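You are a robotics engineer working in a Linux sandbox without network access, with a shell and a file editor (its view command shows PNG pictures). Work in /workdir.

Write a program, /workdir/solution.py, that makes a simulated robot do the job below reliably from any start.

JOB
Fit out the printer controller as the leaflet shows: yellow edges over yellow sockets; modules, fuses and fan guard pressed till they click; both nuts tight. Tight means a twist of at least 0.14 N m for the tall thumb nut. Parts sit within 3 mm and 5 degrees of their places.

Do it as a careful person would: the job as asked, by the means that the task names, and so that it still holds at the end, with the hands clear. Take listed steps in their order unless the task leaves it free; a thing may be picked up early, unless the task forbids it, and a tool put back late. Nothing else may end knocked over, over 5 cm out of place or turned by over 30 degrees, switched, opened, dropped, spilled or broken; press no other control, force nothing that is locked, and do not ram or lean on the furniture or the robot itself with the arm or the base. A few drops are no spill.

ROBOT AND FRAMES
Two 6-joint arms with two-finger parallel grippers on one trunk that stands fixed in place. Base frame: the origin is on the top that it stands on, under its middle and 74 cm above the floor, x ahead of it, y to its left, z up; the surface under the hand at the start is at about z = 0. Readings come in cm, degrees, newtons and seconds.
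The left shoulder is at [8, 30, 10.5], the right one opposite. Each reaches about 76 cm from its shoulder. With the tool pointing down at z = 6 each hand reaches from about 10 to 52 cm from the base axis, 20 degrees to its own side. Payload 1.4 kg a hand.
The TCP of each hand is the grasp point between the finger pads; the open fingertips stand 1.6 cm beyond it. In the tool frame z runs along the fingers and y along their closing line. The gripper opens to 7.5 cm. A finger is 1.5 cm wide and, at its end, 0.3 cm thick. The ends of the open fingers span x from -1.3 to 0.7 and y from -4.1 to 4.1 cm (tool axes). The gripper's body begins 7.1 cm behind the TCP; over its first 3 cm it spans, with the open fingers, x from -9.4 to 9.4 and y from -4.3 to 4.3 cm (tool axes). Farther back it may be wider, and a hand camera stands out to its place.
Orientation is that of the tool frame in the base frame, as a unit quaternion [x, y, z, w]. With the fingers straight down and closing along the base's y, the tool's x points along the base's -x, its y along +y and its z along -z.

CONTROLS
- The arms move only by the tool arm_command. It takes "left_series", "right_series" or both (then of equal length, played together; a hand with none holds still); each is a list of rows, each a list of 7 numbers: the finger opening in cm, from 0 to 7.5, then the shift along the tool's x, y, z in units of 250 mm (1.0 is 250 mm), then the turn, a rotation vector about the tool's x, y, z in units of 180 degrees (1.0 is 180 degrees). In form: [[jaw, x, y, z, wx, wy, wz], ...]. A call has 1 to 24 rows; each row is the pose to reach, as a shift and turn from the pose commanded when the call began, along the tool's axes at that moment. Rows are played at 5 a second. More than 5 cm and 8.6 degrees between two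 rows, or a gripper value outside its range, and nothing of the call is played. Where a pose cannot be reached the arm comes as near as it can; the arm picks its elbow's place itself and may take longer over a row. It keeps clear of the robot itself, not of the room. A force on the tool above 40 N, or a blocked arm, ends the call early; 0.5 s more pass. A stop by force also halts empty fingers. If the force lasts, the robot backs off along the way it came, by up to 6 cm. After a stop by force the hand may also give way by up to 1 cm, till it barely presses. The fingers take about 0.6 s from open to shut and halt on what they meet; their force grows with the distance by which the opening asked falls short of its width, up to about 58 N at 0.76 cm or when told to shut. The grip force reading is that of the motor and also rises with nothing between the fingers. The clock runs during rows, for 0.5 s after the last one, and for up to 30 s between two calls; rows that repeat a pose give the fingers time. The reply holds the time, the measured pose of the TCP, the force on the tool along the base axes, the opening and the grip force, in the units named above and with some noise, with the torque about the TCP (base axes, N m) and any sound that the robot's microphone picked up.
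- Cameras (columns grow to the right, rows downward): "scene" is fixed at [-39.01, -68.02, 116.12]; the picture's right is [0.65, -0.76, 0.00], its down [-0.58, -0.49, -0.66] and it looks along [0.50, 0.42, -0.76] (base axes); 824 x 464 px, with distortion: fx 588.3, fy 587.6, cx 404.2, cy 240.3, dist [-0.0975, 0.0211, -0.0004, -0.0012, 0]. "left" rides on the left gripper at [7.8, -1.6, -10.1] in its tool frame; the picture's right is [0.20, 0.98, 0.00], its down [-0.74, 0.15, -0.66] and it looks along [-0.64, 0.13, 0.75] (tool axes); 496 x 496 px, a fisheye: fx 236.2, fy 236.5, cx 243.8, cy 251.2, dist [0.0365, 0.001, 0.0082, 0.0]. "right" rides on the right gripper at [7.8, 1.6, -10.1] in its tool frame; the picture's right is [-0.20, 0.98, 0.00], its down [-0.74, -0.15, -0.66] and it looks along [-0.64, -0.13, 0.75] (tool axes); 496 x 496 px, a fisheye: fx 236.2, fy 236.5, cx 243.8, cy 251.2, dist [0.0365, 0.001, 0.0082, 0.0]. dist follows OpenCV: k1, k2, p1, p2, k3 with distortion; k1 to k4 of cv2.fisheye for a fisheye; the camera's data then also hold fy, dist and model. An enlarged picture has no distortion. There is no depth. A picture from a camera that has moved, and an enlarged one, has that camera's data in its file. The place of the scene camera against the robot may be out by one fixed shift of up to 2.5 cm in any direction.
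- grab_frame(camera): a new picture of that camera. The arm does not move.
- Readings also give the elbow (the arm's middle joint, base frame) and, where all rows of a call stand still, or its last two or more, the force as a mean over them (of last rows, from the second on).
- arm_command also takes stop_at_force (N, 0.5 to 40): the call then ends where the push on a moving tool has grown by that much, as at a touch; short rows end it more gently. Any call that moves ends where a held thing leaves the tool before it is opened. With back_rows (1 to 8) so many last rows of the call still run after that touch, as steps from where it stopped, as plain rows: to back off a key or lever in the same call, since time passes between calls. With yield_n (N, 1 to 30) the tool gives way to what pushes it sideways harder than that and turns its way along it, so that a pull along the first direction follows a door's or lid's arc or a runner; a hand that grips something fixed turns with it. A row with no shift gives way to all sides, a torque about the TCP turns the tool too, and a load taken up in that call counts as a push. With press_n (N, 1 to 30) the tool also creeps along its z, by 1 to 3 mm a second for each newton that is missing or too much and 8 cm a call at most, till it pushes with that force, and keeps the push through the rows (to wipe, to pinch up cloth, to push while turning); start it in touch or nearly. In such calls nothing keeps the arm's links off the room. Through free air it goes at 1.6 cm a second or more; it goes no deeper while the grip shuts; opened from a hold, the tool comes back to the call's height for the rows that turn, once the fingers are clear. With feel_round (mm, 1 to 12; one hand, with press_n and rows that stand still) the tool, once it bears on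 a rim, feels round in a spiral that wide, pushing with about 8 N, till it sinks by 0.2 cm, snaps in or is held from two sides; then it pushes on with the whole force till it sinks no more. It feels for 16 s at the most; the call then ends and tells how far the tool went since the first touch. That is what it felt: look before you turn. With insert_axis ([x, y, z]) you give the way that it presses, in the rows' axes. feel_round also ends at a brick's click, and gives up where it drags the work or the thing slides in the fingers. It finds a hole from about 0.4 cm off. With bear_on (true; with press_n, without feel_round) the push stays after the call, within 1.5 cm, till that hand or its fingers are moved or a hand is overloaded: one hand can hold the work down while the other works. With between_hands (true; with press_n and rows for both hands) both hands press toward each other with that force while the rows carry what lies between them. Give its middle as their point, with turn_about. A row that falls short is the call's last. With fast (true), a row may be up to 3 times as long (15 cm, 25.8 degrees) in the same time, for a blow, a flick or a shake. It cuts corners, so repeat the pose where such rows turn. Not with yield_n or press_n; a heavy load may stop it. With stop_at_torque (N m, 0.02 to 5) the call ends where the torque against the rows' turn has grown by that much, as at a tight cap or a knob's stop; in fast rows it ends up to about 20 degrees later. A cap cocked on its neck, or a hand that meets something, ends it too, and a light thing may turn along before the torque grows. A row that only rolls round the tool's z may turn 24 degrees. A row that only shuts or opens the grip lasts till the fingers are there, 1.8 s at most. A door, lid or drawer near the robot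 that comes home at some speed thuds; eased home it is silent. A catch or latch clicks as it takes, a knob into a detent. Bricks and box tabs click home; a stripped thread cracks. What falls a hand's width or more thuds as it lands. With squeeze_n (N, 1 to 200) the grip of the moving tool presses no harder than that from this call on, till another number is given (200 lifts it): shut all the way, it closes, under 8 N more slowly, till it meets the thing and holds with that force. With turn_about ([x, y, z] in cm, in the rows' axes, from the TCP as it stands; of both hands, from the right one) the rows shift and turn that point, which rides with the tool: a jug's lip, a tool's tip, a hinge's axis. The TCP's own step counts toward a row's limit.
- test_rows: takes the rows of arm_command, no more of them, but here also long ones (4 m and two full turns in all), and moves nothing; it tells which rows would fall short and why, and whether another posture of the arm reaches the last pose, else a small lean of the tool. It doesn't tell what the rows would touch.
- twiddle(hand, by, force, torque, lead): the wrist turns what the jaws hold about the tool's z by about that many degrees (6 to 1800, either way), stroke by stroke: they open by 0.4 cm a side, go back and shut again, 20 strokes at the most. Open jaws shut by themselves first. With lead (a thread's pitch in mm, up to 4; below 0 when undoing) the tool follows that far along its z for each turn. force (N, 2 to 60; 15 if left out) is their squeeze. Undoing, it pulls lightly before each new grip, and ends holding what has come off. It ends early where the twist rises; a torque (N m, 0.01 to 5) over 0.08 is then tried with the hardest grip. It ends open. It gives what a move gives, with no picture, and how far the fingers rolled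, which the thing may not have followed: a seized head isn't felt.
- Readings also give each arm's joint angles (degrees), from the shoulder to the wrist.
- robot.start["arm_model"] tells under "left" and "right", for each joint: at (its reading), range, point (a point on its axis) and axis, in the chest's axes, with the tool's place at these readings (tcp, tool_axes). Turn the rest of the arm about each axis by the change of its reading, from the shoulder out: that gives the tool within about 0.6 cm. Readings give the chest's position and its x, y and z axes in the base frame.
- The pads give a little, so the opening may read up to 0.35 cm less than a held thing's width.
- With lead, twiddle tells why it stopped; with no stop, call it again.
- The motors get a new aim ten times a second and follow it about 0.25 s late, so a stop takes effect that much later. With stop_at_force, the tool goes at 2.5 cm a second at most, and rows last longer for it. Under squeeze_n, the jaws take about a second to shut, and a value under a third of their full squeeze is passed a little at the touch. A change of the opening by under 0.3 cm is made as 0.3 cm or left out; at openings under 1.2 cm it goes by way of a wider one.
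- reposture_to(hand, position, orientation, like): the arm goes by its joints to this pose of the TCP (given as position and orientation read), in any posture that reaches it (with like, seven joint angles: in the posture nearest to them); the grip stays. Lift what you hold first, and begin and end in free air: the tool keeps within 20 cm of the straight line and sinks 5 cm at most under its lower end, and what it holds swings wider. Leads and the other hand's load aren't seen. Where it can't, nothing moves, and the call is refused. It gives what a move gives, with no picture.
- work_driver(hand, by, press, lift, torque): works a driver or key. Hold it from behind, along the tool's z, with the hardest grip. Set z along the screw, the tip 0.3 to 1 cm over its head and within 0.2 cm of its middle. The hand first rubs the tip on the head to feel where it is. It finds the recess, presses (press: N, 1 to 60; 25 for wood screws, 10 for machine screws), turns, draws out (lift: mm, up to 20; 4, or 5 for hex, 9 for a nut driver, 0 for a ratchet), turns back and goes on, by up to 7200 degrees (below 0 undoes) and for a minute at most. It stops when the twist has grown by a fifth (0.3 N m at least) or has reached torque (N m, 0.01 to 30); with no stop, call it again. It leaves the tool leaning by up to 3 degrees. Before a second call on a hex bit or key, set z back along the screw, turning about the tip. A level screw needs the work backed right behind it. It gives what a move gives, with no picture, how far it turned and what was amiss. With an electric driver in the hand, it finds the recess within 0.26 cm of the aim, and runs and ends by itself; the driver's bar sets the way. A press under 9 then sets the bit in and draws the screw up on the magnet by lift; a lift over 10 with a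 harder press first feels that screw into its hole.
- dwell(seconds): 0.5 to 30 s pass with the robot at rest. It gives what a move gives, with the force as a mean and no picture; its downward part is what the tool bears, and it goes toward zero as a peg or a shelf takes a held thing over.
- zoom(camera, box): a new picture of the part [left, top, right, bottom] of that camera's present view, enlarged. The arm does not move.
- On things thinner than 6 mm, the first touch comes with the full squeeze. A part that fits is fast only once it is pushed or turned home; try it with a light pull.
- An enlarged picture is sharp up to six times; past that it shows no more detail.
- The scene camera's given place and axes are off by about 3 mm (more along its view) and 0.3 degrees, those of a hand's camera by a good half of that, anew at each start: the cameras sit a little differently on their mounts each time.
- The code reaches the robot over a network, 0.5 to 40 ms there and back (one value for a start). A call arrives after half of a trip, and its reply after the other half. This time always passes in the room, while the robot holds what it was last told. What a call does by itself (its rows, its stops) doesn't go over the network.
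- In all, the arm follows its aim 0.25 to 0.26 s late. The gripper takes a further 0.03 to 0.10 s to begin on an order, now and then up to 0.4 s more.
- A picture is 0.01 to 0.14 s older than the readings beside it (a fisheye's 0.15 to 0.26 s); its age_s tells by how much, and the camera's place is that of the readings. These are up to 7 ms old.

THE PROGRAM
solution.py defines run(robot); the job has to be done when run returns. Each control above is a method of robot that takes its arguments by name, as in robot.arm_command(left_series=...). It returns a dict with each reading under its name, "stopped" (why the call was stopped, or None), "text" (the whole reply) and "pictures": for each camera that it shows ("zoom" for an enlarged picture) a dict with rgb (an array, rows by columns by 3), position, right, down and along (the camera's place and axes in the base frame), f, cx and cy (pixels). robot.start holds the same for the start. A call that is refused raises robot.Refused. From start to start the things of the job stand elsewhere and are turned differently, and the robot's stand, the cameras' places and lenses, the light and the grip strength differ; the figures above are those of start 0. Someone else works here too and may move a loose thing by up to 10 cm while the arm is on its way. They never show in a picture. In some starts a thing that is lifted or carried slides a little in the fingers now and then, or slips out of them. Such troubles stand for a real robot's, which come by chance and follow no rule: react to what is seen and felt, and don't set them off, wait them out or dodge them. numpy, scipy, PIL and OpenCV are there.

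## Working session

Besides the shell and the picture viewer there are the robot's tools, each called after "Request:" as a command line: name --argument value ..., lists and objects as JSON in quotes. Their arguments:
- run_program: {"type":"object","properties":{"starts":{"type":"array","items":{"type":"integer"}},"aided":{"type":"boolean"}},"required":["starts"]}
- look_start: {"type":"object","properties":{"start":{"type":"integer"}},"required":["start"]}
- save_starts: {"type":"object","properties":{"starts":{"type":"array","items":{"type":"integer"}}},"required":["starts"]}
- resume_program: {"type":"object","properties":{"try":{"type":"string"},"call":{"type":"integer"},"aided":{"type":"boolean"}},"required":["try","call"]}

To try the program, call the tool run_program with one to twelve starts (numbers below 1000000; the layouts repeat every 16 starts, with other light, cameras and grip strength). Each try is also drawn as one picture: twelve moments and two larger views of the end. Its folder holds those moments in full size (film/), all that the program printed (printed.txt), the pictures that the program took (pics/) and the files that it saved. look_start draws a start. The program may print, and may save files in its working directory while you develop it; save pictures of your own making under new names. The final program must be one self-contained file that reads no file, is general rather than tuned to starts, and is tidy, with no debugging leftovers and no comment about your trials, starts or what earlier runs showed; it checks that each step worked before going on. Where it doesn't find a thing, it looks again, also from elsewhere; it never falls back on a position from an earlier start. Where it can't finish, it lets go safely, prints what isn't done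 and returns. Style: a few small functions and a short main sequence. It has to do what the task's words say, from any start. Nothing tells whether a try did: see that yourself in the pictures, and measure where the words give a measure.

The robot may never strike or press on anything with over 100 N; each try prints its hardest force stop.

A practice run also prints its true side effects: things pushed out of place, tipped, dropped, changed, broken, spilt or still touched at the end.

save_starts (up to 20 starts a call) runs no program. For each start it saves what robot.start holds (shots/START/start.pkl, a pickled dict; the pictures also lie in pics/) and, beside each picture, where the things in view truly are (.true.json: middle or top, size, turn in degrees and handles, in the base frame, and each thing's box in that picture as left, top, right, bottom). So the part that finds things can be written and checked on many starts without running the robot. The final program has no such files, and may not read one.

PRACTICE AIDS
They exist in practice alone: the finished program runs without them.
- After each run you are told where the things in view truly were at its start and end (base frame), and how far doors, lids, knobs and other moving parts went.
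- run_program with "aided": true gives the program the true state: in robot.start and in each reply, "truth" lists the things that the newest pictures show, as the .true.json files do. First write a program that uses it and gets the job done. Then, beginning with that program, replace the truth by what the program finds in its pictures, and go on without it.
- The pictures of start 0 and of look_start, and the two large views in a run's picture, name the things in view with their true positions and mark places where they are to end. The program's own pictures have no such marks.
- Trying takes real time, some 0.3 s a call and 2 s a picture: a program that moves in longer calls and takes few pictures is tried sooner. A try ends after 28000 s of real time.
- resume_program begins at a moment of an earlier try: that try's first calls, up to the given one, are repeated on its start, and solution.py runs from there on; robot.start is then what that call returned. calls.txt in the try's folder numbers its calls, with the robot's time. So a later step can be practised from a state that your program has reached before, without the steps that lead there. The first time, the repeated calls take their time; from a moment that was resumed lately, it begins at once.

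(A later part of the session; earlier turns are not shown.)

Request:
run_program --starts '[300,301,302,303,304,305,306,307,308,309,310,311]'

```text
start 300: the program ran to its end; ended at 2839 s after 1540 calls; force stops 0; side effects: none; picture: runs/034_start300/film.png
truly, at the start (base frame, cm): controller lid middle [45.4, -39.5, 3.1], turned 12.0 degrees; cooling fan middle [14.9, -23.9, 0.5], turned -13.0 degrees; axis driver middle [20.7, 17.1, 0.7], turned -126.0 degrees; axis driver middle [49.3, -0.4, 0.7], turned -105.0 degrees; axis driver middle [31.6, 7.3, 0.9], turned 90.0 degrees; feed driver middle [24.7, -10.7, 0.8], turned 168.0 degrees; heater relay middle [52.6, 31.6, 0.8], turned -151.0 degrees; heater relay middle [47.2, -9.5, 0.8], turned -56.0 degrees; radio module middle [44.0, 36.4, 0.8], turned -149.0 degrees; red fuse middle [28.7, 24.8, 0.8], turned -6.0 degrees; green fuse middle [31.8, 32.0, 0.9], turned 149.0 degrees; fan guard middle [15.4, -7.2, 0.4], turned -7.0 degrees; tall thumb nut middle [20.0, -16.4, 1.0], turned 137.0 degrees; tall thumb nut middle [21.2, -31.4, 1.0], turned 54.0 degrees; parts pad middle [34.0, 22.0, 0.3], turned -90.0 degrees; fuse holder middle [46.0, 22.0, 0.6], turned -90.0 degrees
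truly, at the end (base frame, cm): controller lid middle [34.0, -5.1, 4.7], turned 90.0 degrees; cooling fan middle [34.0, -5.0, 6.6], turned -90.0 degrees; fan guard middle [34.0, -5.1, 7.5], turned -90.0 degrees; tall thumb nut middle [34.0, -14.2, 4.1], turned 178.0 degrees; parts pad middle [34.0, 22.0, 0.3], turned -90.0 degrees; fuse holder middle [46.0, 22.0, 0.6], turned -90.0 degrees; filament carton middle [63.0, 55.0, 10.3], turned -87.0 degrees
034_start300 t 2839 real 4926 calls 1540

start 301: the program ran to its end; ended at 2110 s after 1102 calls; force stops 0; side effects: none; picture: runs/034_start301/film.png
truly, at the start (base frame, cm): controller lid middle [41.3, -55.8, 3.1], turned 71.0 degrees; cooling fan middle [20.6, -35.8, 0.5], turned -9.0 degrees; axis driver middle [24.2, 36.1, 0.7], turned -113.0 degrees; axis driver middle [56.7, 26.8, 0.7], turned 82.0 degrees; axis driver middle [52.5, 21.8, 0.7], turned -169.0 degrees; feed driver middle [21.3, 24.9, 0.7], turned -84.0 degrees; heater relay middle [31.0, 10.0, 1.4], turned -84.0 degrees; heater relay middle [45.8, -2.1, 0.8], turned 35.0 degrees; radio module middle [48.2, 32.0, 0.8], turned -38.0 degrees; red fuse middle [49.1, -12.0, 0.2], turned 17.0 degrees; green fuse middle [36.9, 19.1, 0.8], turned -21.0 degrees; fan guard middle [16.0, -14.0, 0.4], turned -70.0 degrees; tall thumb nut middle [24.0, -27.7, 1.0], turned -172.0 degrees; tall thumb nut middle [26.4, -52.1, 1.0], turned -23.0 degrees; parts pad middle [34.1, 19.4, 0.3], turned -93.0 degrees; fuse holder middle [46.0, 17.0, 0.6], turned -90.0 degrees
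truly, at the end (base frame, cm): controller lid middle [34.1, -10.1, 4.7], turned 90.0 degrees; cooling fan middle [34.0, -10.1, 6.6], turned 90.0 degrees; fan guard middle [34.1, -10.1, 7.5], turned -90.0 degrees; tall thumb nut middle [34.0, -0.8, 4.1], turned -97.0 degrees; tall thumb nut middle [34.0, -19.2, 4.1], turned 175.0 degrees; parts pad middle [34.1, 19.4, 0.3], turned -93.0 degrees; fuse holder middle [46.0, 17.0, 0.6], turned -90.0 degrees; filament carton middle [63.0, 50.0, 10.3], turned -87.0 degrees
034_start301 t 2110 real 3993 calls 1102

start 302: the program ran to its end; ended at 2410 s after 1251 calls; force stops 0; side effects: none; picture: runs/034_start302/film.png
truly, at the start (base frame, cm): controller lid middle [48.0, -58.5, 3.1], turned -17.0 degrees; cooling fan middle [12.8, -62.6, 0.5], turned -134.0 degrees; axis driver middle [20.8, -12.4, 0.7], turned 16.0 degrees; axis driver middle [16.6, 10.6, 0.7], turned -149.0 degrees; axis driver middle [35.7, 16.1, 1.3], turned -103.0 degrees; feed driver middle [29.1, -35.3, 0.7], turned 176.0 degrees; heater relay middle [39.1, 24.4, 0.8], turned 103.0 degrees; heater relay middle [41.9, -16.5, 1.2], turned -5.0 degrees; radio module middle [51.8, 23.6, 0.8], turned -58.0 degrees; red fuse middle [54.6, 12.5, 0.2], turned -105.0 degrees; green fuse middle [35.2, 21.4, 0.2], turned -21.0 degrees; fan guard middle [39.8, -40.6, 0.4], turned -57.0 degrees; tall thumb nut middle [18.1, -53.1, 1.0], turned -38.0 degrees; tall thumb nut middle [27.5, -43.8, 1.0], turned -115.0 degrees; filament carton middle [63.0, 40.0, 10.3], turned -87.0 degrees; fuse holder middle [46.0, 7.0, 0.6], turned -90.0 degrees
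truly, at the end (base frame, cm): controller lid middle [34.1, -20.1, 4.7], turned -90.0 degrees; cooling fan middle [34.0, -20.0, 6.6], turned 90.0 degrees; fan guard middle [34.1, -20.1, 7.5], turned -91.0 degrees; tall thumb nut middle [34.0, -29.2, 4.1], turned 163.0 degrees; tall thumb nut middle [34.0, -10.8, 4.1], turned -69.0 degrees; filament carton middle [63.0, 40.0, 10.3], turned -87.0 degrees; parts pad middle [32.0, 6.1, 0.3], turned -86.0 degrees; fuse holder middle [46.0, 7.0, 0.6], turned -90.0 degrees
034_start302 t 2410 real 4471 calls 1251

start 303: the program ran to its end; ended at 2283 s after 1180 calls; force stops 0; side effects: none; picture: runs/034_start303/film.png
truly, at the start (base frame, cm): controller lid middle [39.0, -41.3, 3.1], turned -91.0 degrees; cooling fan middle [21.7, -37.3, 0.5], turned -56.0 degrees; axis driver middle [22.0, 29.7, 1.3], turned -106.0 degrees; axis driver middle [38.9, -5.7, 0.7], turned -5.0 degrees; axis driver middle [7.7, -0.7, 0.7], turned -62.0 degrees; feed driver middle [28.3, -22.9, 0.9], turned -132.0 degrees; heater relay middle [34.1, 0.5, 1.2], turned 100.0 degrees; heater relay middle [21.8, -4.7, 1.2], turned -14.0 degrees; radio module middle [36.4, 8.5, 0.8], turned 126.0 degrees; red fuse middle [60.5, 13.9, 0.2], turned 106.0 degrees; green fuse middle [45.9, 24.3, 0.2], turned 156.0 degrees; fan guard middle [25.1, -48.9, 0.4], turned 116.0 degrees; tall thumb nut middle [14.1, -55.8, 1.0], turned 6.0 degrees; fuse holder middle [41.0, 17.0, 0.6], turned -90.0 degrees; parts pad middle [29.1, 21.6, 0.3], turned -85.0 degrees; leaflet middle [57.4, -19.5, 13.3], turned -92.0 degrees
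truly, at the end (base frame, cm): controller lid middle [29.0, -10.1, 4.7], turned 90.0 degrees; cooling fan middle [29.1, -10.0, 6.6], turned -91.0 degrees; fan guard middle [29.0, -10.1, 7.5], turned -90.0 degrees; tall thumb nut middle [29.0, -19.2, 4.1], turned -38.0 degrees; tall thumb nut middle [29.0, -0.8, 4.1], turned -82.0 degrees; parts pad middle [29.1, 21.6, 0.3], turned -85.0 degrees; fuse holder middle [41.0, 17.0, 0.6], turned -90.0 degrees; filament carton middle [58.0, 50.0, 10.3], turned -87.0 degrees; leaflet middle [57.4, -19.5, 13.3], turned -92.0 degrees
034_start303 t 2283 real 4350 calls 1180

start 304: the program ran to its end; ended at 2365 s after 1241 calls; force stops 0; side effects: none; picture: runs/034_start304/film.png
truly, at the start (base frame, cm): controller lid middle [48.5, -33.7, 3.1], turned 110.0 degrees; cooling fan middle [10.4, -6.1, 0.5], turned -170.0 degrees; axis driver middle [7.0, 6.8, 0.7], turned 106.0 degrees; axis driver middle [41.2, 8.3, 0.7], turned -105.0 degrees; axis driver middle [33.0, 45.3, 0.7], turned -69.0 degrees; feed driver middle [20.9, 34.7, 1.0], turned -177.0 degrees; heater relay middle [16.8, 3.7, 0.8], turned -5.0 degrees; heater relay middle [12.5, 10.3, 0.8], turned -154.0 degrees; radio module middle [33.5, 26.2, 1.4], turned 63.0 degrees; red fuse middle [31.4, 13.0, 0.4], turned -129.0 degrees; green fuse middle [43.6, 15.7, 0.2], turned -80.0 degrees; fan guard middle [23.1, -40.4, 0.4], turned -151.0 degrees; tall thumb nut middle [18.5, -1.9, 1.0], turned 164.0 degrees; tall thumb nut middle [31.3, -23.3, 1.0], turned 96.0 degrees; fuse holder middle [41.0, 27.0, 0.6], turned -90.0 degrees; parts pad middle [27.7, 26.6, 0.3], turned -96.0 degrees
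truly, at the end (base frame, cm): controller lid middle [29.0, 0.0, 4.7], turned -90.0 degrees; cooling fan middle [29.0, -0.1, 6.6], turned -180.0 degrees; axis driver middle [31.6, 5.4, 2.7], turned -90.0 degrees; axis driver middle [31.6, 1.8, 2.7], turned -90.0 degrees; axis driver middle [31.6, -1.8, 2.7], turned -90.0 degrees; heater relay middle [26.6, 5.4, 2.7], turned -89.0 degrees; heater relay middle [26.6, 1.8, 2.6], turned -90.0 degrees; radio module middle [26.7, -1.9, 2.2], turned -90.0 degrees; red fuse middle [28.0, -5.6, 2.4], turned 90.0 degrees; fan guard middle [29.0, 0.0, 7.5], turned -90.0 degrees; tall thumb nut middle [29.0, -9.2, 4.1], turned 71.0 degrees; tall thumb nut middle [29.0, 9.2, 4.1], turned 71.0 degrees; parts pad middle [27.7, 26.6, 0.3], turned -96.0 degrees; fuse holder middle [41.0, 27.0, 0.6], turned -90.0 degrees; filament carton middle [58.0, 60.0, 10.3], turned -87.0 degrees
034_start304 t 2365 real 4339 calls 1241

start 305: the program ran to its end; ended at 2580 s after 1344 calls; force stops 0; side effects: none; picture: runs/034_start305/film.png
truly, at the start (base frame, cm): controller lid middle [50.4, -56.6, 3.1], turned 171.0 degrees; cooling fan middle [21.4, -65.6, 0.5], turned 165.0 degrees; axis driver middle [12.4, -6.9, 0.7], turned 79.0 degrees; axis driver middle [39.8, 10.9, 1.3], turned 49.0 degrees; axis driver middle [43.9, -27.3, 0.7], turned 65.0 degrees; feed driver middle [19.2, -0.2, 0.7], turned 127.0 degrees; heater relay middle [46.7, -9.2, 0.8], turned 61.0 degrees; heater relay middle [17.7, -16.5, 0.8], turned 76.0 degrees; radio module middle [27.1, 1.1, 1.0], turned 142.0 degrees; red fuse middle [25.5, 21.2, 0.2], turned -43.0 degrees; green fuse middle [45.1, -15.6, 0.2], turned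 -100.0 degrees; fan guard middle [30.9, -60.6, 0.4], turned -90.0 degrees; tall thumb nut middle [10.3, -52.6, 1.0], turned -158.0 degrees; tall thumb nut middle [30.3, -46.8, 1.0], turned -166.0 degrees; leaflet middle [60.2, -24.9, 13.3], turned -90.0 degrees; filament carton middle [63.0, 40.0, 10.3], turned -87.0 degrees
truly, at the end (base frame, cm): controller lid middle [34.1, -20.1, 4.7], turned 90.0 degrees; cooling fan middle [34.1, -20.0, 6.6], turned 0.0 degrees; fan guard middle [34.1, -20.1, 7.5], turned -90.0 degrees; tall thumb nut middle [34.0, -10.8, 4.1], turned 37.0 degrees; tall thumb nut middle [34.0, -29.2, 4.1], turned 65.0 degrees; filament carton middle [63.0, 40.0, 10.3], turned -87.0 degrees; leaflet middle [60.2, -24.8, 13.3], turned -90.0 degrees; parts pad middle [34.0, 7.0, 0.3], turned -90.0 degrees; fuse holder middle [46.0, 7.0, 0.6], turned -90.0 degrees
034_start305 t 2580 real 4595 calls 1344

start 306: the program ran to its end; ended at 2620 s after 1346 calls; force stops 0; side effects: none; picture: runs/034_start306/film.png
truly, at the start (base frame, cm): controller lid middle [44.7, -26.9, 3.1], turned -94.0 degrees; cooling fan middle [40.7, -42.7, 0.5], turned -88.0 degrees; axis driver middle [14.5, 14.1, 0.7], turned 120.0 degrees; axis driver middle [12.4, 7.9, 0.7], turned 48.0 degrees; axis driver middle [41.0, 5.5, 1.1], turned 81.0 degrees; feed driver middle [58.3, 18.8, 0.7], turned 23.0 degrees; heater relay middle [49.4, 2.8, 0.8], turned 42.0 degrees; heater relay middle [20.6, 7.1, 0.8], turned -133.0 degrees; radio module middle [25.9, -8.3, 0.9], turned -11.0 degrees; red fuse middle [56.8, 35.5, 0.2], turned 100.0 degrees; green fuse middle [23.2, 14.0, 0.2], turned 76.0 degrees; fan guard middle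 [22.1, -24.4, 0.4], turned -118.0 degrees; tall thumb nut middle [19.2, -17.2, 1.0], turned 109.0 degrees; tall thumb nut middle [13.4, -18.8, 1.0], turned -7.0 degrees; parts pad middle [34.0, 27.0, 0.3], turned -90.0 degrees; fuse holder middle [46.0, 27.0, 0.6], turned -90.0 degrees
truly, at the end (base frame, cm): controller lid middle [34.1, -0.1, 4.7], turned -90.0 degrees; cooling fan middle [34.1, -0.1, 6.6], turned 0.0 degrees; fan guard middle [34.1, -0.1, 7.5], turned -90.0 degrees; tall thumb nut middle [34.0, -9.2, 4.1], turned 128.0 degrees; tall thumb nut middle [34.0, 9.2, 4.1], turned -113.0 degrees; parts pad middle [34.0, 27.0, 0.3], turned -90.0 degrees; fuse holder middle [46.0, 27.0, 0.6], turned -90.0 degrees; filament carton middle [63.0, 60.0, 10.3], turned -87.0 degrees
034_start306 t 2620 real 4709 calls 1346

start 307: the program ran to its end; ended at 2064 s after 1073 calls; force stops 0; side effects: none; picture: runs/034_start307/film.png
truly, at the start (base frame, cm): controller lid middle [52.3, -39.3, 3.1], turned -137.0 degrees; cooling fan middle [33.9, -41.5, 0.5], turned 67.0 degrees; axis driver middle [34.5, 15.4, 0.7], turned -131.0 degrees; axis driver middle [48.0, 14.1, 0.7], turned 150.0 degrees; axis driver middle [44.9, 8.7, 0.7], turned 122.0 degrees; feed driver middle [24.8, 12.3, 0.7], turned -61.0 degrees; heater relay middle [52.4, 28.6, 0.8], turned -97.0 degrees; heater relay middle [50.1, -9.4, 0.8], turned 73.0 degrees; radio module middle [18.6, 17.6, 0.8], turned 93.0 degrees; red fuse middle [29.4, 42.1, 0.2], turned 89.0 degrees; green fuse middle [20.0, 6.1, 0.2], turned -142.0 degrees; fan guard middle [24.9, -23.6, 0.4], turned 13.0 degrees; tall thumb nut middle [17.7, -14.9, 1.0], turned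 -27.0 degrees; tall thumb nut middle [20.2, -34.5, 1.0], turned 115.0 degrees; parts pad middle [34.0, 27.0, 0.3], turned -90.0 degrees; fuse holder middle [46.0, 27.0, 0.6], turned -90.0 degrees
truly, at the end (base frame, cm): controller lid middle [34.1, -0.1, 4.7], turned -90.0 degrees; cooling fan middle [34.0, -0.1, 6.6], turned 90.0 degrees; axis driver middle [36.6, -1.8, 2.7], turned -90.0 degrees; fan guard middle [34.1, -0.1, 7.5], turned -90.0 degrees; tall thumb nut middle [34.0, -9.2, 4.1], turned -152.0 degrees; tall thumb nut middle [34.0, 9.2, 4.1], turned 93.0 degrees; parts pad middle [34.0, 27.0, 0.3], turned -90.0 degrees; fuse holder middle [46.0, 27.0, 0.6], turned -90.0 degrees; filament carton middle [63.0, 60.0, 10.3], turned -87.0 degrees
034_start307 t 2064 real 4013 calls 1073

start 308: the program ran to its end; ended at 2092 s after 1118 calls; force stops 0; side effects: none; picture: runs/034_start308/film.png
truly, at the start (base frame, cm): controller lid middle [44.6, -26.8, 3.1], turned 1.0 degrees; cooling fan middle [29.2, -20.0, 0.5], turned 80.0 degrees; axis driver middle [33.2, 37.2, 1.3], turned 160.0 degrees; axis driver middle [12.4, 14.8, 0.7], turned -132.0 degrees; axis driver middle [20.7, 24.3, 0.7], turned 156.0 degrees; feed driver middle [16.2, 37.3, 0.7], turned -122.0 degrees; heater relay middle [33.1, 15.6, 0.8], turned 152.0 degrees; heater relay middle [41.4, 5.3, 1.2], turned 25.0 degrees; radio module middle [19.2, 18.4, 0.8], turned 87.0 degrees; red fuse middle [46.4, 7.1, 0.2], turned 68.0 degrees; green fuse middle [44.9, 11.9, 0.2], turned -127.0 degrees; fan guard middle [33.0, -37.2, 0.4], turned -49.0 degrees; tall thumb nut middle [10.6, -8.5, 1.0], turned 170.0 degrees; tall thumb nut middle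 [13.1, -2.5, 1.0], turned 143.0 degrees; parts pad middle [34.7, 30.5, 0.3], turned -93.0 degrees; fuse holder middle [46.0, 27.0, 0.6], turned -90.0 degrees
truly, at the end (base frame, cm): controller lid middle [34.0, 0.0, 4.7], turned 90.0 degrees; cooling fan middle [34.0, -0.1, 6.6], turned 91.0 degrees; axis driver middle [36.6, -1.8, 2.7], turned -90.0 degrees; axis driver middle [36.6, 5.4, 2.7], turned -90.0 degrees; axis driver middle [36.6, 1.8, 2.7], turned -90.0 degrees; feed driver middle [36.6, -5.4, 2.7], turned -90.0 degrees; heater relay middle [31.6, 5.4, 2.6], turned -90.0 degrees; heater relay middle [31.6, 1.8, 2.6], turned -90.0 degrees; radio module middle [31.7, -1.9, 2.2], turned -90.0 degrees; red fuse middle [33.0, -5.6, 2.4], turned 90.0 degrees; fan guard middle [34.0, 0.0, 7.5], turned 90.0 degrees; tall thumb nut middle [34.0, -9.2, 4.1], turned 157.0 degrees; tall thumb nut middle [34.0, 9.2, 4.1], turned 81.0 degrees; parts pad middle [34.7, 30.5, 0.3], turned -93.0 degrees; fuse holder middle [46.0, 27.0, 0.6], turned -90.0 degrees; filament carton middle [63.0, 60.0, 10.3], turned -87.0 degrees
034_start308 t 2092 real 3754 calls 1118

start 309: the program ran to its end; ended at 1989 s after 1031 calls; force stops 0; side effects: none; picture: runs/034_start309/film.png
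truly, at the start (base frame, cm): controller lid middle [54.5, -48.1, 3.1], turned -88.0 degrees; cooling fan middle [26.6, -48.3, 0.5], turned -165.0 degrees; axis driver middle [44.2, 7.1, 0.7], turned -169.0 degrees; axis driver middle [44.5, 30.9, 0.7], turned 64.0 degrees; axis driver middle [44.1, -2.0, 1.0], turned -33.0 degrees; feed driver middle [27.0, 25.7, 1.1], turned -153.0 degrees; heater relay middle [37.4, 21.9, 1.4], turned -16.0 degrees; heater relay middle [20.0, 22.3, 0.8], turned 51.0 degrees; radio module middle [26.0, 30.7, 0.8], turned -178.0 degrees; red fuse middle [19.8, -5.0, 0.2], turned 94.0 degrees; green fuse middle [13.2, 4.0, 0.2], turned -82.0 degrees; fan guard middle [21.5, -21.1, 0.4], turned -18.0 degrees; tall thumb nut middle [40.6, -35.2, 1.0], turned 170.0 degrees; tall thumb nut middle [20.0, -37.2, 1.0], turned 116.0 degrees; parts pad middle [34.2, 17.2, 0.3], turned -89.0 degrees; fuse holder middle [46.0, 17.0, 0.6], turned -90.0 degrees
truly, at the end (base frame, cm): controller lid middle [34.0, -10.1, 4.7], turned -90.0 degrees; cooling fan middle [34.0, -10.0, 6.6], turned -90.0 degrees; fan guard middle [34.0, -10.1, 7.5], turned 90.0 degrees; tall thumb nut middle [34.0, -0.8, 4.1], turned 51.0 degrees; tall thumb nut middle [34.0, -19.2, 4.1], turned 33.0 degrees; parts pad middle [34.2, 17.2, 0.3], turned -89.0 degrees; fuse holder middle [46.0, 17.0, 0.6], turned -90.0 degrees; filament carton middle [63.0, 50.0, 10.3], turned -87.0 degrees
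034_start309 t 1989 real 3571 calls 1031

start 310: the program ran to its end; ended at 2652 s after 1334 calls; force stops 0; side effects: none; picture: runs/034_start310/film.png
truly, at the start (base frame, cm): controller lid middle [48.5, -14.4, 3.1], turned 165.0 degrees; cooling fan middle [16.0, 16.6, 0.5], turned -115.0 degrees; axis driver middle [28.6, 53.0, 1.3], turned -125.0 degrees; axis driver middle [11.5, 50.5, 0.7], turned 167.0 degrees; axis driver middle [35.4, 37.7, 0.7], turned -117.0 degrees; feed driver middle [33.7, 32.9, 0.9], turned 76.0 degrees; heater relay middle [59.4, 56.2, 0.8], turned 61.0 degrees; heater relay middle [45.7, 25.7, 0.8], turned -18.0 degrees; radio module middle [28.5, 31.7, 0.9], turned 66.0 degrees; red fuse middle [19.5, 59.7, 0.2], turned -19.0 degrees; green fuse middle [39.8, 51.4, 0.8], turned 59.0 degrees; fan guard middle [11.3, 6.9, 0.4], turned -165.0 degrees; tall thumb nut middle [20.8, 2.1, 1.0], turned -144.0 degrees; tall thumb nut middle [26.6, 2.0, 1.0], turned 156.0 degrees; fuse holder middle [46.0, 47.0, 0.6], turned -90.0 degrees; leaflet middle [63.2, 30.1, 13.3], turned -84.0 degrees
truly, at the end (base frame, cm): controller lid middle [34.1, 19.9, 4.7], turned -90.0 degrees; cooling fan middle [34.1, 20.0, 6.6], turned 90.0 degrees; fan guard middle [34.1, 19.9, 7.5], turned -90.0 degrees; tall thumb nut middle [34.0, 29.2, 4.1], turned -21.0 degrees; tall thumb nut middle [34.0, 10.8, 4.1], turned -63.0 degrees; parts pad middle [34.4, 51.9, 0.3], turned -91.0 degrees; fuse holder middle [46.0, 47.0, 0.6], turned -90.0 degrees; leaflet middle [63.2, 30.1, 13.3], turned -84.0 degrees
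034_start310 t 2652 real 4967 calls 1334

start 311: the program ran to its end; ended at 2225 s after 1229 calls; force stops 0; side effects: none; picture: runs/034_start311/film.png
truly, at the start (base frame, cm): controller lid middle [35.9, -30.4, 3.1], turned 158.0 degrees; cooling fan middle [30.2, -11.6, 0.5], turned 13.0 degrees; axis driver middle [25.3, 17.0, 0.9], turned -180.0 degrees; axis driver middle [26.4, 31.8, 1.0], turned 170.0 degrees; axis driver middle [49.1, 46.4, 0.7], turned 175.0 degrees; feed driver middle [28.8, -5.7, 0.7], turned 85.0 degrees; heater relay middle [23.8, 21.9, 0.8], turned -49.0 degrees; heater relay middle [20.8, 13.9, 0.8], turned -138.0 degrees; radio module middle [56.3, 37.2, 0.8], turned -81.0 degrees; red fuse middle [44.7, 20.5, 0.2], turned 90.0 degrees; green fuse middle [17.1, 18.4, 0.2], turned 91.0 degrees; fan guard middle [13.7, -9.2, 0.4], turned -128.0 degrees; tall thumb nut middle [40.9, -15.5, 1.0], turned -140.0 degrees; tall thumb nut middle [23.7, -3.4, 1.0], turned -43.0 degrees; fuse holder middle [46.0, 37.0, 0.6], turned -90.0 degrees; parts pad middle [34.5, 39.9, 0.3], turned -90.0 degrees
truly, at the end (base frame, cm): controller lid middle [34.0, 10.0, 4.7], turned -90.0 degrees; cooling fan middle [34.0, 10.0, 6.6], turned 90.0 degrees; axis driver middle [36.6, 11.8, 2.7], turned -90.0 degrees; axis driver middle [36.6, 15.4, 2.7], turned -90.0 degrees; axis driver middle [36.6, 8.2, 2.7], turned -90.0 degrees; feed driver middle [36.6, 4.6, 2.7], turned -90.0 degrees; heater relay middle [31.7, 15.4, 2.7], turned -89.0 degrees; heater relay middle [31.6, 11.8, 2.7], turned -90.0 degrees; radio module middle [31.7, 8.1, 2.2], turned -90.0 degrees; red fuse middle [33.0, 4.4, 2.4],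 turned 90.0 degrees; green fuse middle [30.4, 4.4, 2.4], turned 90.0 degrees; fan guard middle [34.0, 10.0, 7.5], turned -90.0 degrees; tall thumb nut middle [34.0, 0.8, 4.1], turned -179.0 degrees; tall thumb nut middle [34.0, 19.2, 4.1], turned 68.0 degrees; parts pad middle [34.5, 39.9, 0.3], turned -90.0 degrees; fuse holder middle [46.0, 37.0, 0.6], turned -90.0 degrees
034_start311 t 2225 real 4059 calls 1229
```

```bash
cd /workdir; W=1000 dev/sm 034 | cut -c1-900; cat dev/sm | head -30
```

```text
034_start300 30:chart | S0@53 59:out sight; 61:out sight; | S1@137 | S2@207 | S3@269 | S4@355 373:lay_d 406:lay_d 449:slipped out; 504: snap | stop | S5@511 562: snap | stop | S6@569 | S7@641 | S8@690 | S9@749 | S10@782 | S11@939 954:lay_d 1058:can't brought over place; | S12@1205 1211:stopped in row 4 (right ha; 1232:chart 1283:fingers didn't meet; 1309:fingers didn't meet; 1336:fingers didn't meet; 1364:fingers didn't meet; 1391:fingers didn't meet; 1415:fingers didn't meet; 1441:fingers didn't meet; 1457:nowhere look from; 1461:lay_d | S13@1501
034_start301 23:chart | S0@45 | S1@97 | S2@157 170:lay_d | S3@228 | S4@305 368: snap | stop | S5@375 | S6@432 461: snap | stop | S7@468 | S8@523 | S9@588 | S10@640 | S11@809 823:lay_d | S12@996 | S13@1035
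034_start302 23:chart | S0@48 | S1@116 | S2@180 | S3@271 284:lay_d | S4@352 | S5@405 433:chart | S6@519 556: snap | stop | S7@563 665:doesn't go in; 689: snap | stop | S8@696 714:lay_d 761: snap | stop | S9@768 | S10@803 818:lay_d | S11@986 1000:lay_d | S12@1168 | S13@1214
034_start303 29:chart | S0@52 66:lay_d | S1@124 | S2@175 | S3@232 | S4@290 | S5@348 418: snap | stop | S6@425 454: snap | stop | S7@461 | S8@521 535:fingers didn't meet; 540:lies otherwise than seemed; 542:lies otherwise than seemed; 592: snap | stop | S9@599 | S10@635 | S11@796 823:chart 872:fingers didn't meet; 893:lay_d 911:slipped out; | S12@1066 | S13@1100
034_start304 31:chart | S0@58 71:lay_d | S1@136 | S2@209 | S3@262 | S4@311 | S5@361 | S6@422 560:doesn't go in; 562:lay_d 594: snap | stop | S7@601 | S8@659 | S9@714 | S10@767 | S11@950 967:lay_d | S12@1145 | S13@1188
034_start305 24:chart | S0@47 | S1@112 | S2@205 219:lay_d 264:chart | S3@342 | S4@434 | S5@509 | S6@568 602: snap | stop | S7@609 624:lay_d 676: snap | stop | S8@683 | S9@737 752:slipped out; 769:slipped out; | S10@814 830:lay_d 831:slipped out; 857:lay_d | S11@1024 | S12@1207 | S13@1286 1335: snap | stop
034_start306 30:chart | S0@52 | S1@158 | S2@222 | S3@277 307:chart 367:chart 409:lay_d | S4@480 530: snap | stop | S5@537 557:lay_d | S6@612 642:chart 739: snap | stop | S7@746 767:lies otherwise than seemed; 769:lies otherwise than seemed; 791:fingers didn't meet; | S8@835 876: snap | stop | S9@883 | S10@915 929:lay_d | S11@1096 1115:lay_d | S12@1273 | S13@1306 1337: snap | stop
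034_start307 28:chart | S0@49 | S1@104 | S2@161 218: snap | stop | S3@225 | S4@278 326: snap | stop | S5@333 362:lay_d 416: snap | stop | S6@423 436:lay_d 481: snap | stop | S7@488 551: snap | stop | S8@558 | S9@616 | S10@669 | S11@826 840:lay_d | S12@1002 | S13@1035
034_start308 28:chart | S0@50 | S1@135 185: snap | stop | S2@192 | S3@245 | S4@308 352: snap | stop | S5@359 388:lay_d 440: snap | stop | S6@447 461:lay_d 500: snap | stop | S7@507 | S8@564 619: snap | stop | S9@626 | S10@662 | S11@820 834:lay_d | S12@1033 | S13@1069
034_start309 23:chart | S0@46 | S1@98 | S2@147 | S3@230 | S4@277 | S5@330 | S6@393 | S7@427 443:fingers didn't meet; 486: snap | stop | S8@493 | S9@553 | S10@590 | S11@744 758:lay_d | S12@922 | S13@990
034_start310 26:chart | S0@52 69:lay_d | S1@125 144:lay_d | S2@237 267:chart | S3@354 | S4@415 440:lay_d | S5@524 547:lay_d | S6@612 645: snap | stop | S7@652 | S8@718 | S9@801 | S10@849 889:fingers didn't meet; | S11@1037 | S12@1210 1229:chart | S13@1298 1325: snap | stop
034_start311 28:chart | S0@53 | S1@143 | S2@192 | S3@244 | S4@315 353:lay_d | S5@441 | S6@502 536: snap | stop | S7@543 586: snap | stop | S8@593 670: snap | stop | S9@677 | S10@767 | S11@957 975:lay_d | S12@1152 | S13@1186
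#!/usr/bin/env python
"""sm RUN... : one line per run of steps and setbacks"""
import sys,re,glob
for run in [r.split('/')[-1] for a in sys.argv[1:] for r in sorted(glob.glob('/workdir/runs/'+a+'*'))]:
    out=[];last=None;stack=[]
    for l in open('/workdir/runs/%s/log.txt'%run):
        m=re.match(r'\s*(\d+)\s+[\d.]+ ( *)(.*)',l)
        if not m: continue
        c,t=m[1],m[3].strip()
        if t.startswith('STEP'): out.append('| S%s@%s'%(t.split()[1],c))
        elif t.startswith('SETBACK') and (c,t)!=last: last=(c,t); out.append('%s:%s;'%(c,re.sub(r"\b(a|the|part|is|has|of|be|to|it|its)\b ?",'',t[8:])[:26].strip()))
        elif re.match('lay_down|chart_anew|REFUSED|Traceback',t): out.append('%s:%s'%(c,t[:5]))
        elif 'heard:' in t and not re.search('heard: (snap|click)$',t): out.append('%s:%s'%(c,t.split('heard:')[1][:12]))
    print(run,' '.join(out)[:int(__import__('os').environ.get('W',1100))])
```

View /workdir/runs/034_start300/film.png

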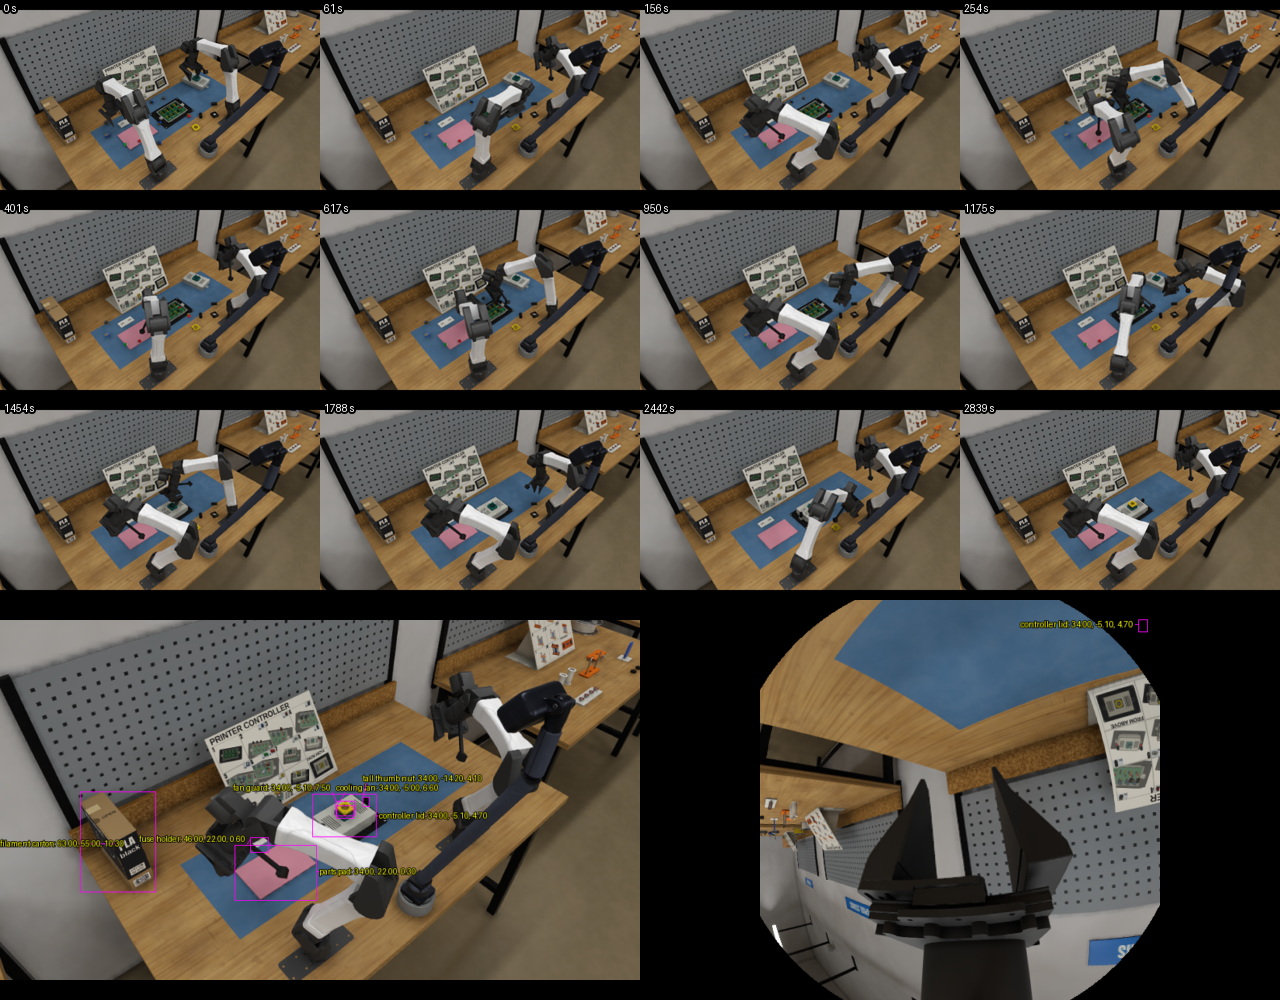

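```bash
cd /workdir; ls; wc -l src/*; cat dev/lg; dev/lg 034_start300 1190 1300 2 220 | head -120
```

```text
dev
pics
runs
shots
solution.py
src
src_026
start0
    91 src/a_geometry.py
   132 src/b_solids.py
    91 src/c_models.py
   263 src/d_vision.py
    61 src/e_kinds.py
    47 src/f_chain.py
   259 src/g_arm.py
   133 src/h_chart.py
   126 src/i_bench.py
   141 src/j_survey.py
   160 src/k_finding.py
   205 src/l_grasps.py
   198 src/m_handling.py
   241 src/n_fitting.py
    55 src/o_main.py
  2203 total
#!/usr/bin/env python
"""lg RUN from to [level 0..3 | regex to keep] [width]"""
import sys,re
run,a,b=sys.argv[1],int(sys.argv[2]),int(sys.argv[3]); lv=sys.argv[4] if len(sys.argv)>4 else '1'; w=int(sys.argv[5]) if len(sys.argv)>5 else 130
keep={'0':r'STEP|SETBACK|REFUSED|stopped|Error|^\d+ (lay_down|chart_anew|note_)|heard: (?!snap)'}
keep['1']=keep['0']+r'|miss|= identify|^\d+ (inspect|hand_over|screw)|heard|feel|torque'
keep['2']=r'^\d+ (?!= (find|inspect|close_in|pick_up|fetch|hand_over)|find|close_in|pick_up|look_in|identify|park|~|fetch|carry)'
keep['3']=r'^\d+ (?!= (find|inspect|pick_up|fetch|hand_over)|find|close_in|pick_up|identify|park|fetch|carry)'
last=''
for l in open('/workdir/runs/%s/log.txt'%run):
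    m=re.match(r'\s*(\d+)\s+[\d.]+\s+(.*)',l)
    if not m or not a<=int(m[1])<=b: continue
    l=m[1]+' '+m[2]
    for x,y in ((r' +',' '),(r'\b0\.(\d)',r'.\1'),(r' x\([^)]*\)',''),(r' cpu [\d.]+',''),('; the commanded pose is now.*',''),(' share ',' '),(r'\. arm ',''),(r' n \d+>','>'),(' jaw ',' j'),(' gap ',' g'),(' grip ',' f'),(r"['{}:]",''),('axis driver','drv'),('thumb nut','nut'),(r'\[ ','['),(r' \]',']'),(' views ',' v')): l=re.sub(x,y,l)
    if lv in '01': l=re.sub(' held .*| z\\(.*','',l)
    if re.search(keep.get(lv,lv).replace('heard:','heard'),l) and l!=last: print(l[:w].rstrip()); last=l
1190 r 2 j3.22 g3.26 f0 p [34.28 -15.21 6.52] F [-2 -1 0]
1191 r 14 j3.22 g3.26 f0 p [33.86 -15.55 7.24] F [3 1 0]
1192 r 13 j3.22 g3.26 f0 p [34.01 -15.55 6.52] F [1 0 0]
1193 r 2 j.00 g1.74 f60 p [34.17 -15.43 6.46] F [0 -1 0]
1194 r 2 j.00 g1.74 f60 p [34.17 -15.43 6.46] F [1 0 0]
1195 r 16 press_n 3, stop_at_torque .21 j.00 g1.74 f60 p [34.19 -15.46 6.47] F [3 2 3] M-.35 stopped in row 3 (right hand) the torque grew by the amount asked
1196 r 2 j3.22 g3.24 f0 p [34.36 -15.42 6.45] F [1 1 1]
1197 r 6 j3.22 g3.24 f0 p [33.96 -15.65 6.49] F [2 2 0]
1198 r 2 j.00 g1.72 f60 p [34.08 -15.44 6.46] F [1 0 0]
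1199 r 2 j.00 g1.72 f60 p [34.08 -15.44 6.46] F [3 0 1]
1200 r 16 press_n 3, stop_at_torque .21 j.00 g1.72 f60 p [34.2 -15.5 6.49] F [3 2 2] M-.36 stopped in row 3 (right hand) the torque grew by the amount asked
1200 = tighten True
1201 r 2 j2.52 g2.52 f0 p [34.15 -15.47 6.39] F [1 1 0]
1202 r 7 j2.52 g2.52 f0 p [34.13 -15.65 9.49] F [0 1 0]
1202 post_watcher
1203 l 21 j2.86 g2.86 f0 p [19.91 -6.55 13.68] F [-1 1 1]
1205 miss [.06 -.02 .02] [.5 -.4 3.9] v2 held [.26 -.08 7.70 z(.00 -.01 -1.00)]
1205 DONE 11
1205 STEP 12
1205 inspect right fan [14.25 -24. .6]
1206 l 21 j2.86 g2.86 f0 p [26.32 40.4 22.91] F [0 -1 -3]
1207 r 15 j2.52 g2.52 f0 p [22.6 -26.75 14.6] F [1 0 1]
1208 r 15 j2.52 g2.52 f0 p [14.19 -26.3 10.68] F [1 0 1]
1210 = identify (fan, [14.61 -24.11 -.05 z(.02 .00 1.00)])
1211 r 10 j5.42 g5.42 f0 p [14.37 -25.21 9.85] F [0 0 0] stopped in row 4 (right hand) the arm was blocked (arm near the robots body)
1211 SETBACK stopped in row 4 (right hand) the arm was blocked (arm near the robots body)
1211 take_stock
1211 inspect right fan [14.62 -24.11 .55]
1212 r 16 j5.42 g5.42 f0 p [21.71 -19.97 22.99] F [1 -1 -1]
1213 r 16 j5.42 g5.42 f0 p [14.73 -24.86 11.54] F [0 1 1]
1215 = identify (None, None)
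1215 strays fan
1216 r 11 j5.42 g5.42 f0 p [31.34 -8.64 14.07] F [-2 -2 -1]
1218 = strays ()
1218 strays fan
1219 r 8 j5.42 g5.42 f0 p [32.11 -12.21 12.83] F [2 1 1]
1221 = strays ()
1221 inspect left fan [45.25 23.5 .6]
1222 r 14 j5.42 g5.42 f0 p [31.89 -31.43 17.44] F [0 -1 0]
1223 r 13 j5.42 g5.42 f0 p [27.63 -38.9 20.39] F [-1 1 0]
1224 l 19 j2.86 g2.86 f0 p [43.72 20.2 12.27] F [2 -2 1]
1226 = identify (None, None)
1226 inspect left fan [45.75 21.25 .6]
1227 l 13 j2.86 g2.86 f0 p [44.68 21.7 12.02] F [0 0 0]
1229 = identify (None, None)
1229 inspect left fan [44.75 68. .6]
1230 l 16 j2.86 g2.86 f0 p [42.14 63.1 12.37] F [2 1 1]
1232 = identify (None, None)
1232 chart_anew
1232 sweep
1233 l 11 j2.86 g2.86 f0 p [34.5 45.48 22.49] F [3 1 1]
1235 l 13 j2.86 g2.86 f0 p [32.28 23.96 24.01] F [1 -1 2]
1237 l 14 j2.86 g2.86 f0 p [23.79 55.43 22.95] F [-1 1 0]
1239 l 13 j2.86 g2.86 f0 p [45.54 33.18 22.89] F [-3 0 -2]
1241 l 16 j2.86 g2.86 f0 p [32.12 19.75 18.07] F [1 0 2]
1242 l 16 j2.86 g2.86 f0 p [26.72 9.42 22.04] F [2 0 0]
1244 l 17 j2.86 g2.86 f0 p [26.31 40.19 23.08] F [1 0 0]
1245 r 13 j5.42 g5.42 f0 p [29.87 -43.03 17.88] F [-2 1 -2]
1246 r 12 j5.42 g5.42 f0 p [29.73 -48.7 17.03] F [-1 2 -1]
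1248 r 12 j5.42 g5.42 f0 p [6.34 -60.07 22.15] F [0 1 0]
1250 r 16 j5.42 g5.42 f0 p [42.21 -42.63 22.2] F [0 0 0]
1251 strays fan
1252 r 18 j5.42 g5.42 f0 p [28.88 -5.71 15.59] F [-1 0 0]
1254 = strays ()
1254 strays fan
1255 r 8 j5.42 g5.42 f0 p [31.64 -8.5 14.35] F [2 1 0]
1257 = strays ()
1257 inspect right fan [14.75 -23.5 .6]
1258 r 12 j5.42 g5.42 f0 p [16.9 -25.14 11.12] F [0 0 0]
1260 = identify (fan, [14.67 -24.16 .28 z(-.09 .11 .99)])
1261 r 11 j5.42 g5.42 f0 p [27.51 -39.03 20.64] F [0 0 -2]
1262 l 13 j5.42 g5.46 f0 p [33.42 -1.76 16.05] F [-2 1 -1]
1263 l 13 j5.42 g5.46 f0 p [14.19 -22.43 4.86] F [-1 3 0]
1263 take_hold left fan [14.67 -24.16 .28 z(-.09 .11 .99)] [3.32 4.92] False
1265 l 7 j5.42 g5.46 f0 p [14.11 -24.23 4.89] F [0 4 0]
1267 l 6 j5.42 g5.46 f0 p [14.14 -24.13 4.79] F [0 4 -1]
1269 l 6 j5.42 g5.46 f0 p [14.14 -24.13 4.79] F [-1 3 0]
1271 l 8 j5.42 g5.46 f0 p [14.14 -24.14 4.79] F [-1 3 0]
1272 l 8 j5.42 g5.46 f0 p [14.14 -24.14 4.79] F [-1 3 1]
1273 l 2 j.00 g.00 f46 p [14.1 -24.18 4.77] F [0 1 1]
1274 l 2 j5.42 g5.40 f0 p [14.17 -24.05 4.65] F [-2 3 0]
1275 l 8 j5.42 g5.40 f0 p [14.17 -24.06 4.65] F [-1 4 0]
1276 l 8 j5.42 g5.40 f0 p [14.18 -24.06 4.65] F [0 3 1]
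1277 l 2 j.00 g.00 f46 p [14.12 -24.05 4.63] F [1 1 0]
1278 l 2 j5.42 g5.40 f0 p [14.11 -24.07 4.64] F [-1 3 0]
1279 l 9 j5.42 g5.40 f0 p [14.11 -24.07 4.64] F [-1 3 0]
1280 l 9 j5.42 g5.40 f0 p [14.11 -24.08 4.64] F [0 4 -1]
1281 l 2 j.00 g.00 f46 p [14.11 -24.09 4.66] F [0 2 0]
1282 l 2 j5.42 g5.48 f0 p [14.11 -24.12 4.68] F [0 4 -1]
1283 l 7 j5.42 g5.48 f0 p [15. -21.63 7.85] F [1 -4 1]
1283 SETBACK the fingers didnt meet a part
1283 take_stock
1283 inspect right fan [14.62 -24.11 .88]
1284 l 13 j5.42 g5.48 f0 p [40.06 20.34 21.69] F [2 0 1]
1285 l 12 j5.42 g5.48 f0 p [27.19 40.4 23.25] F [1 0 0]
1286 r 11 j5.42 g5.42 f0 p [14.96 -26.35 11.05] F [0 1 0]
1288 = identify (fan, [14.59 -24.08 -.05 z(.02 .00 1.00)])
1289 r 10 j5.42 g5.42 f0 p [14.07 -25.1 9.46] F [1 -1 1]
1289 take_hold right fan [14.59 -24.08 -.05 z(.02 .00 1.00)] [3.32 4.92] False
1291 r 8 j5.42 g5.42 f0 p [14.17 -25.1 9.43] F [2 1 1]
1293 r 8 j5.42 g5.42 f0 p [14.17 -25.11 9.42] F [0 -1 1]
1295 r 8 j5.42 g5.42 f0 p [14.16 -25.11 9.42] F [0 -1 1]
1297 r 13 j5.42 g5.42 f0 p [14.16 -25.11 9.42] F [0 1 1]
1298 r 13 j5.42 g5.42 f0 p [14.16 -25.11 9.41] F [0 0 1]
1299 r 2 j.00 g.00 f43 p [14.17 -25.12 9.4] F [0 0 -2]
1300 r 2 j5.42 g5.42 f0 p [14.19 -25.12 9.42] F [0 0 -1]
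```

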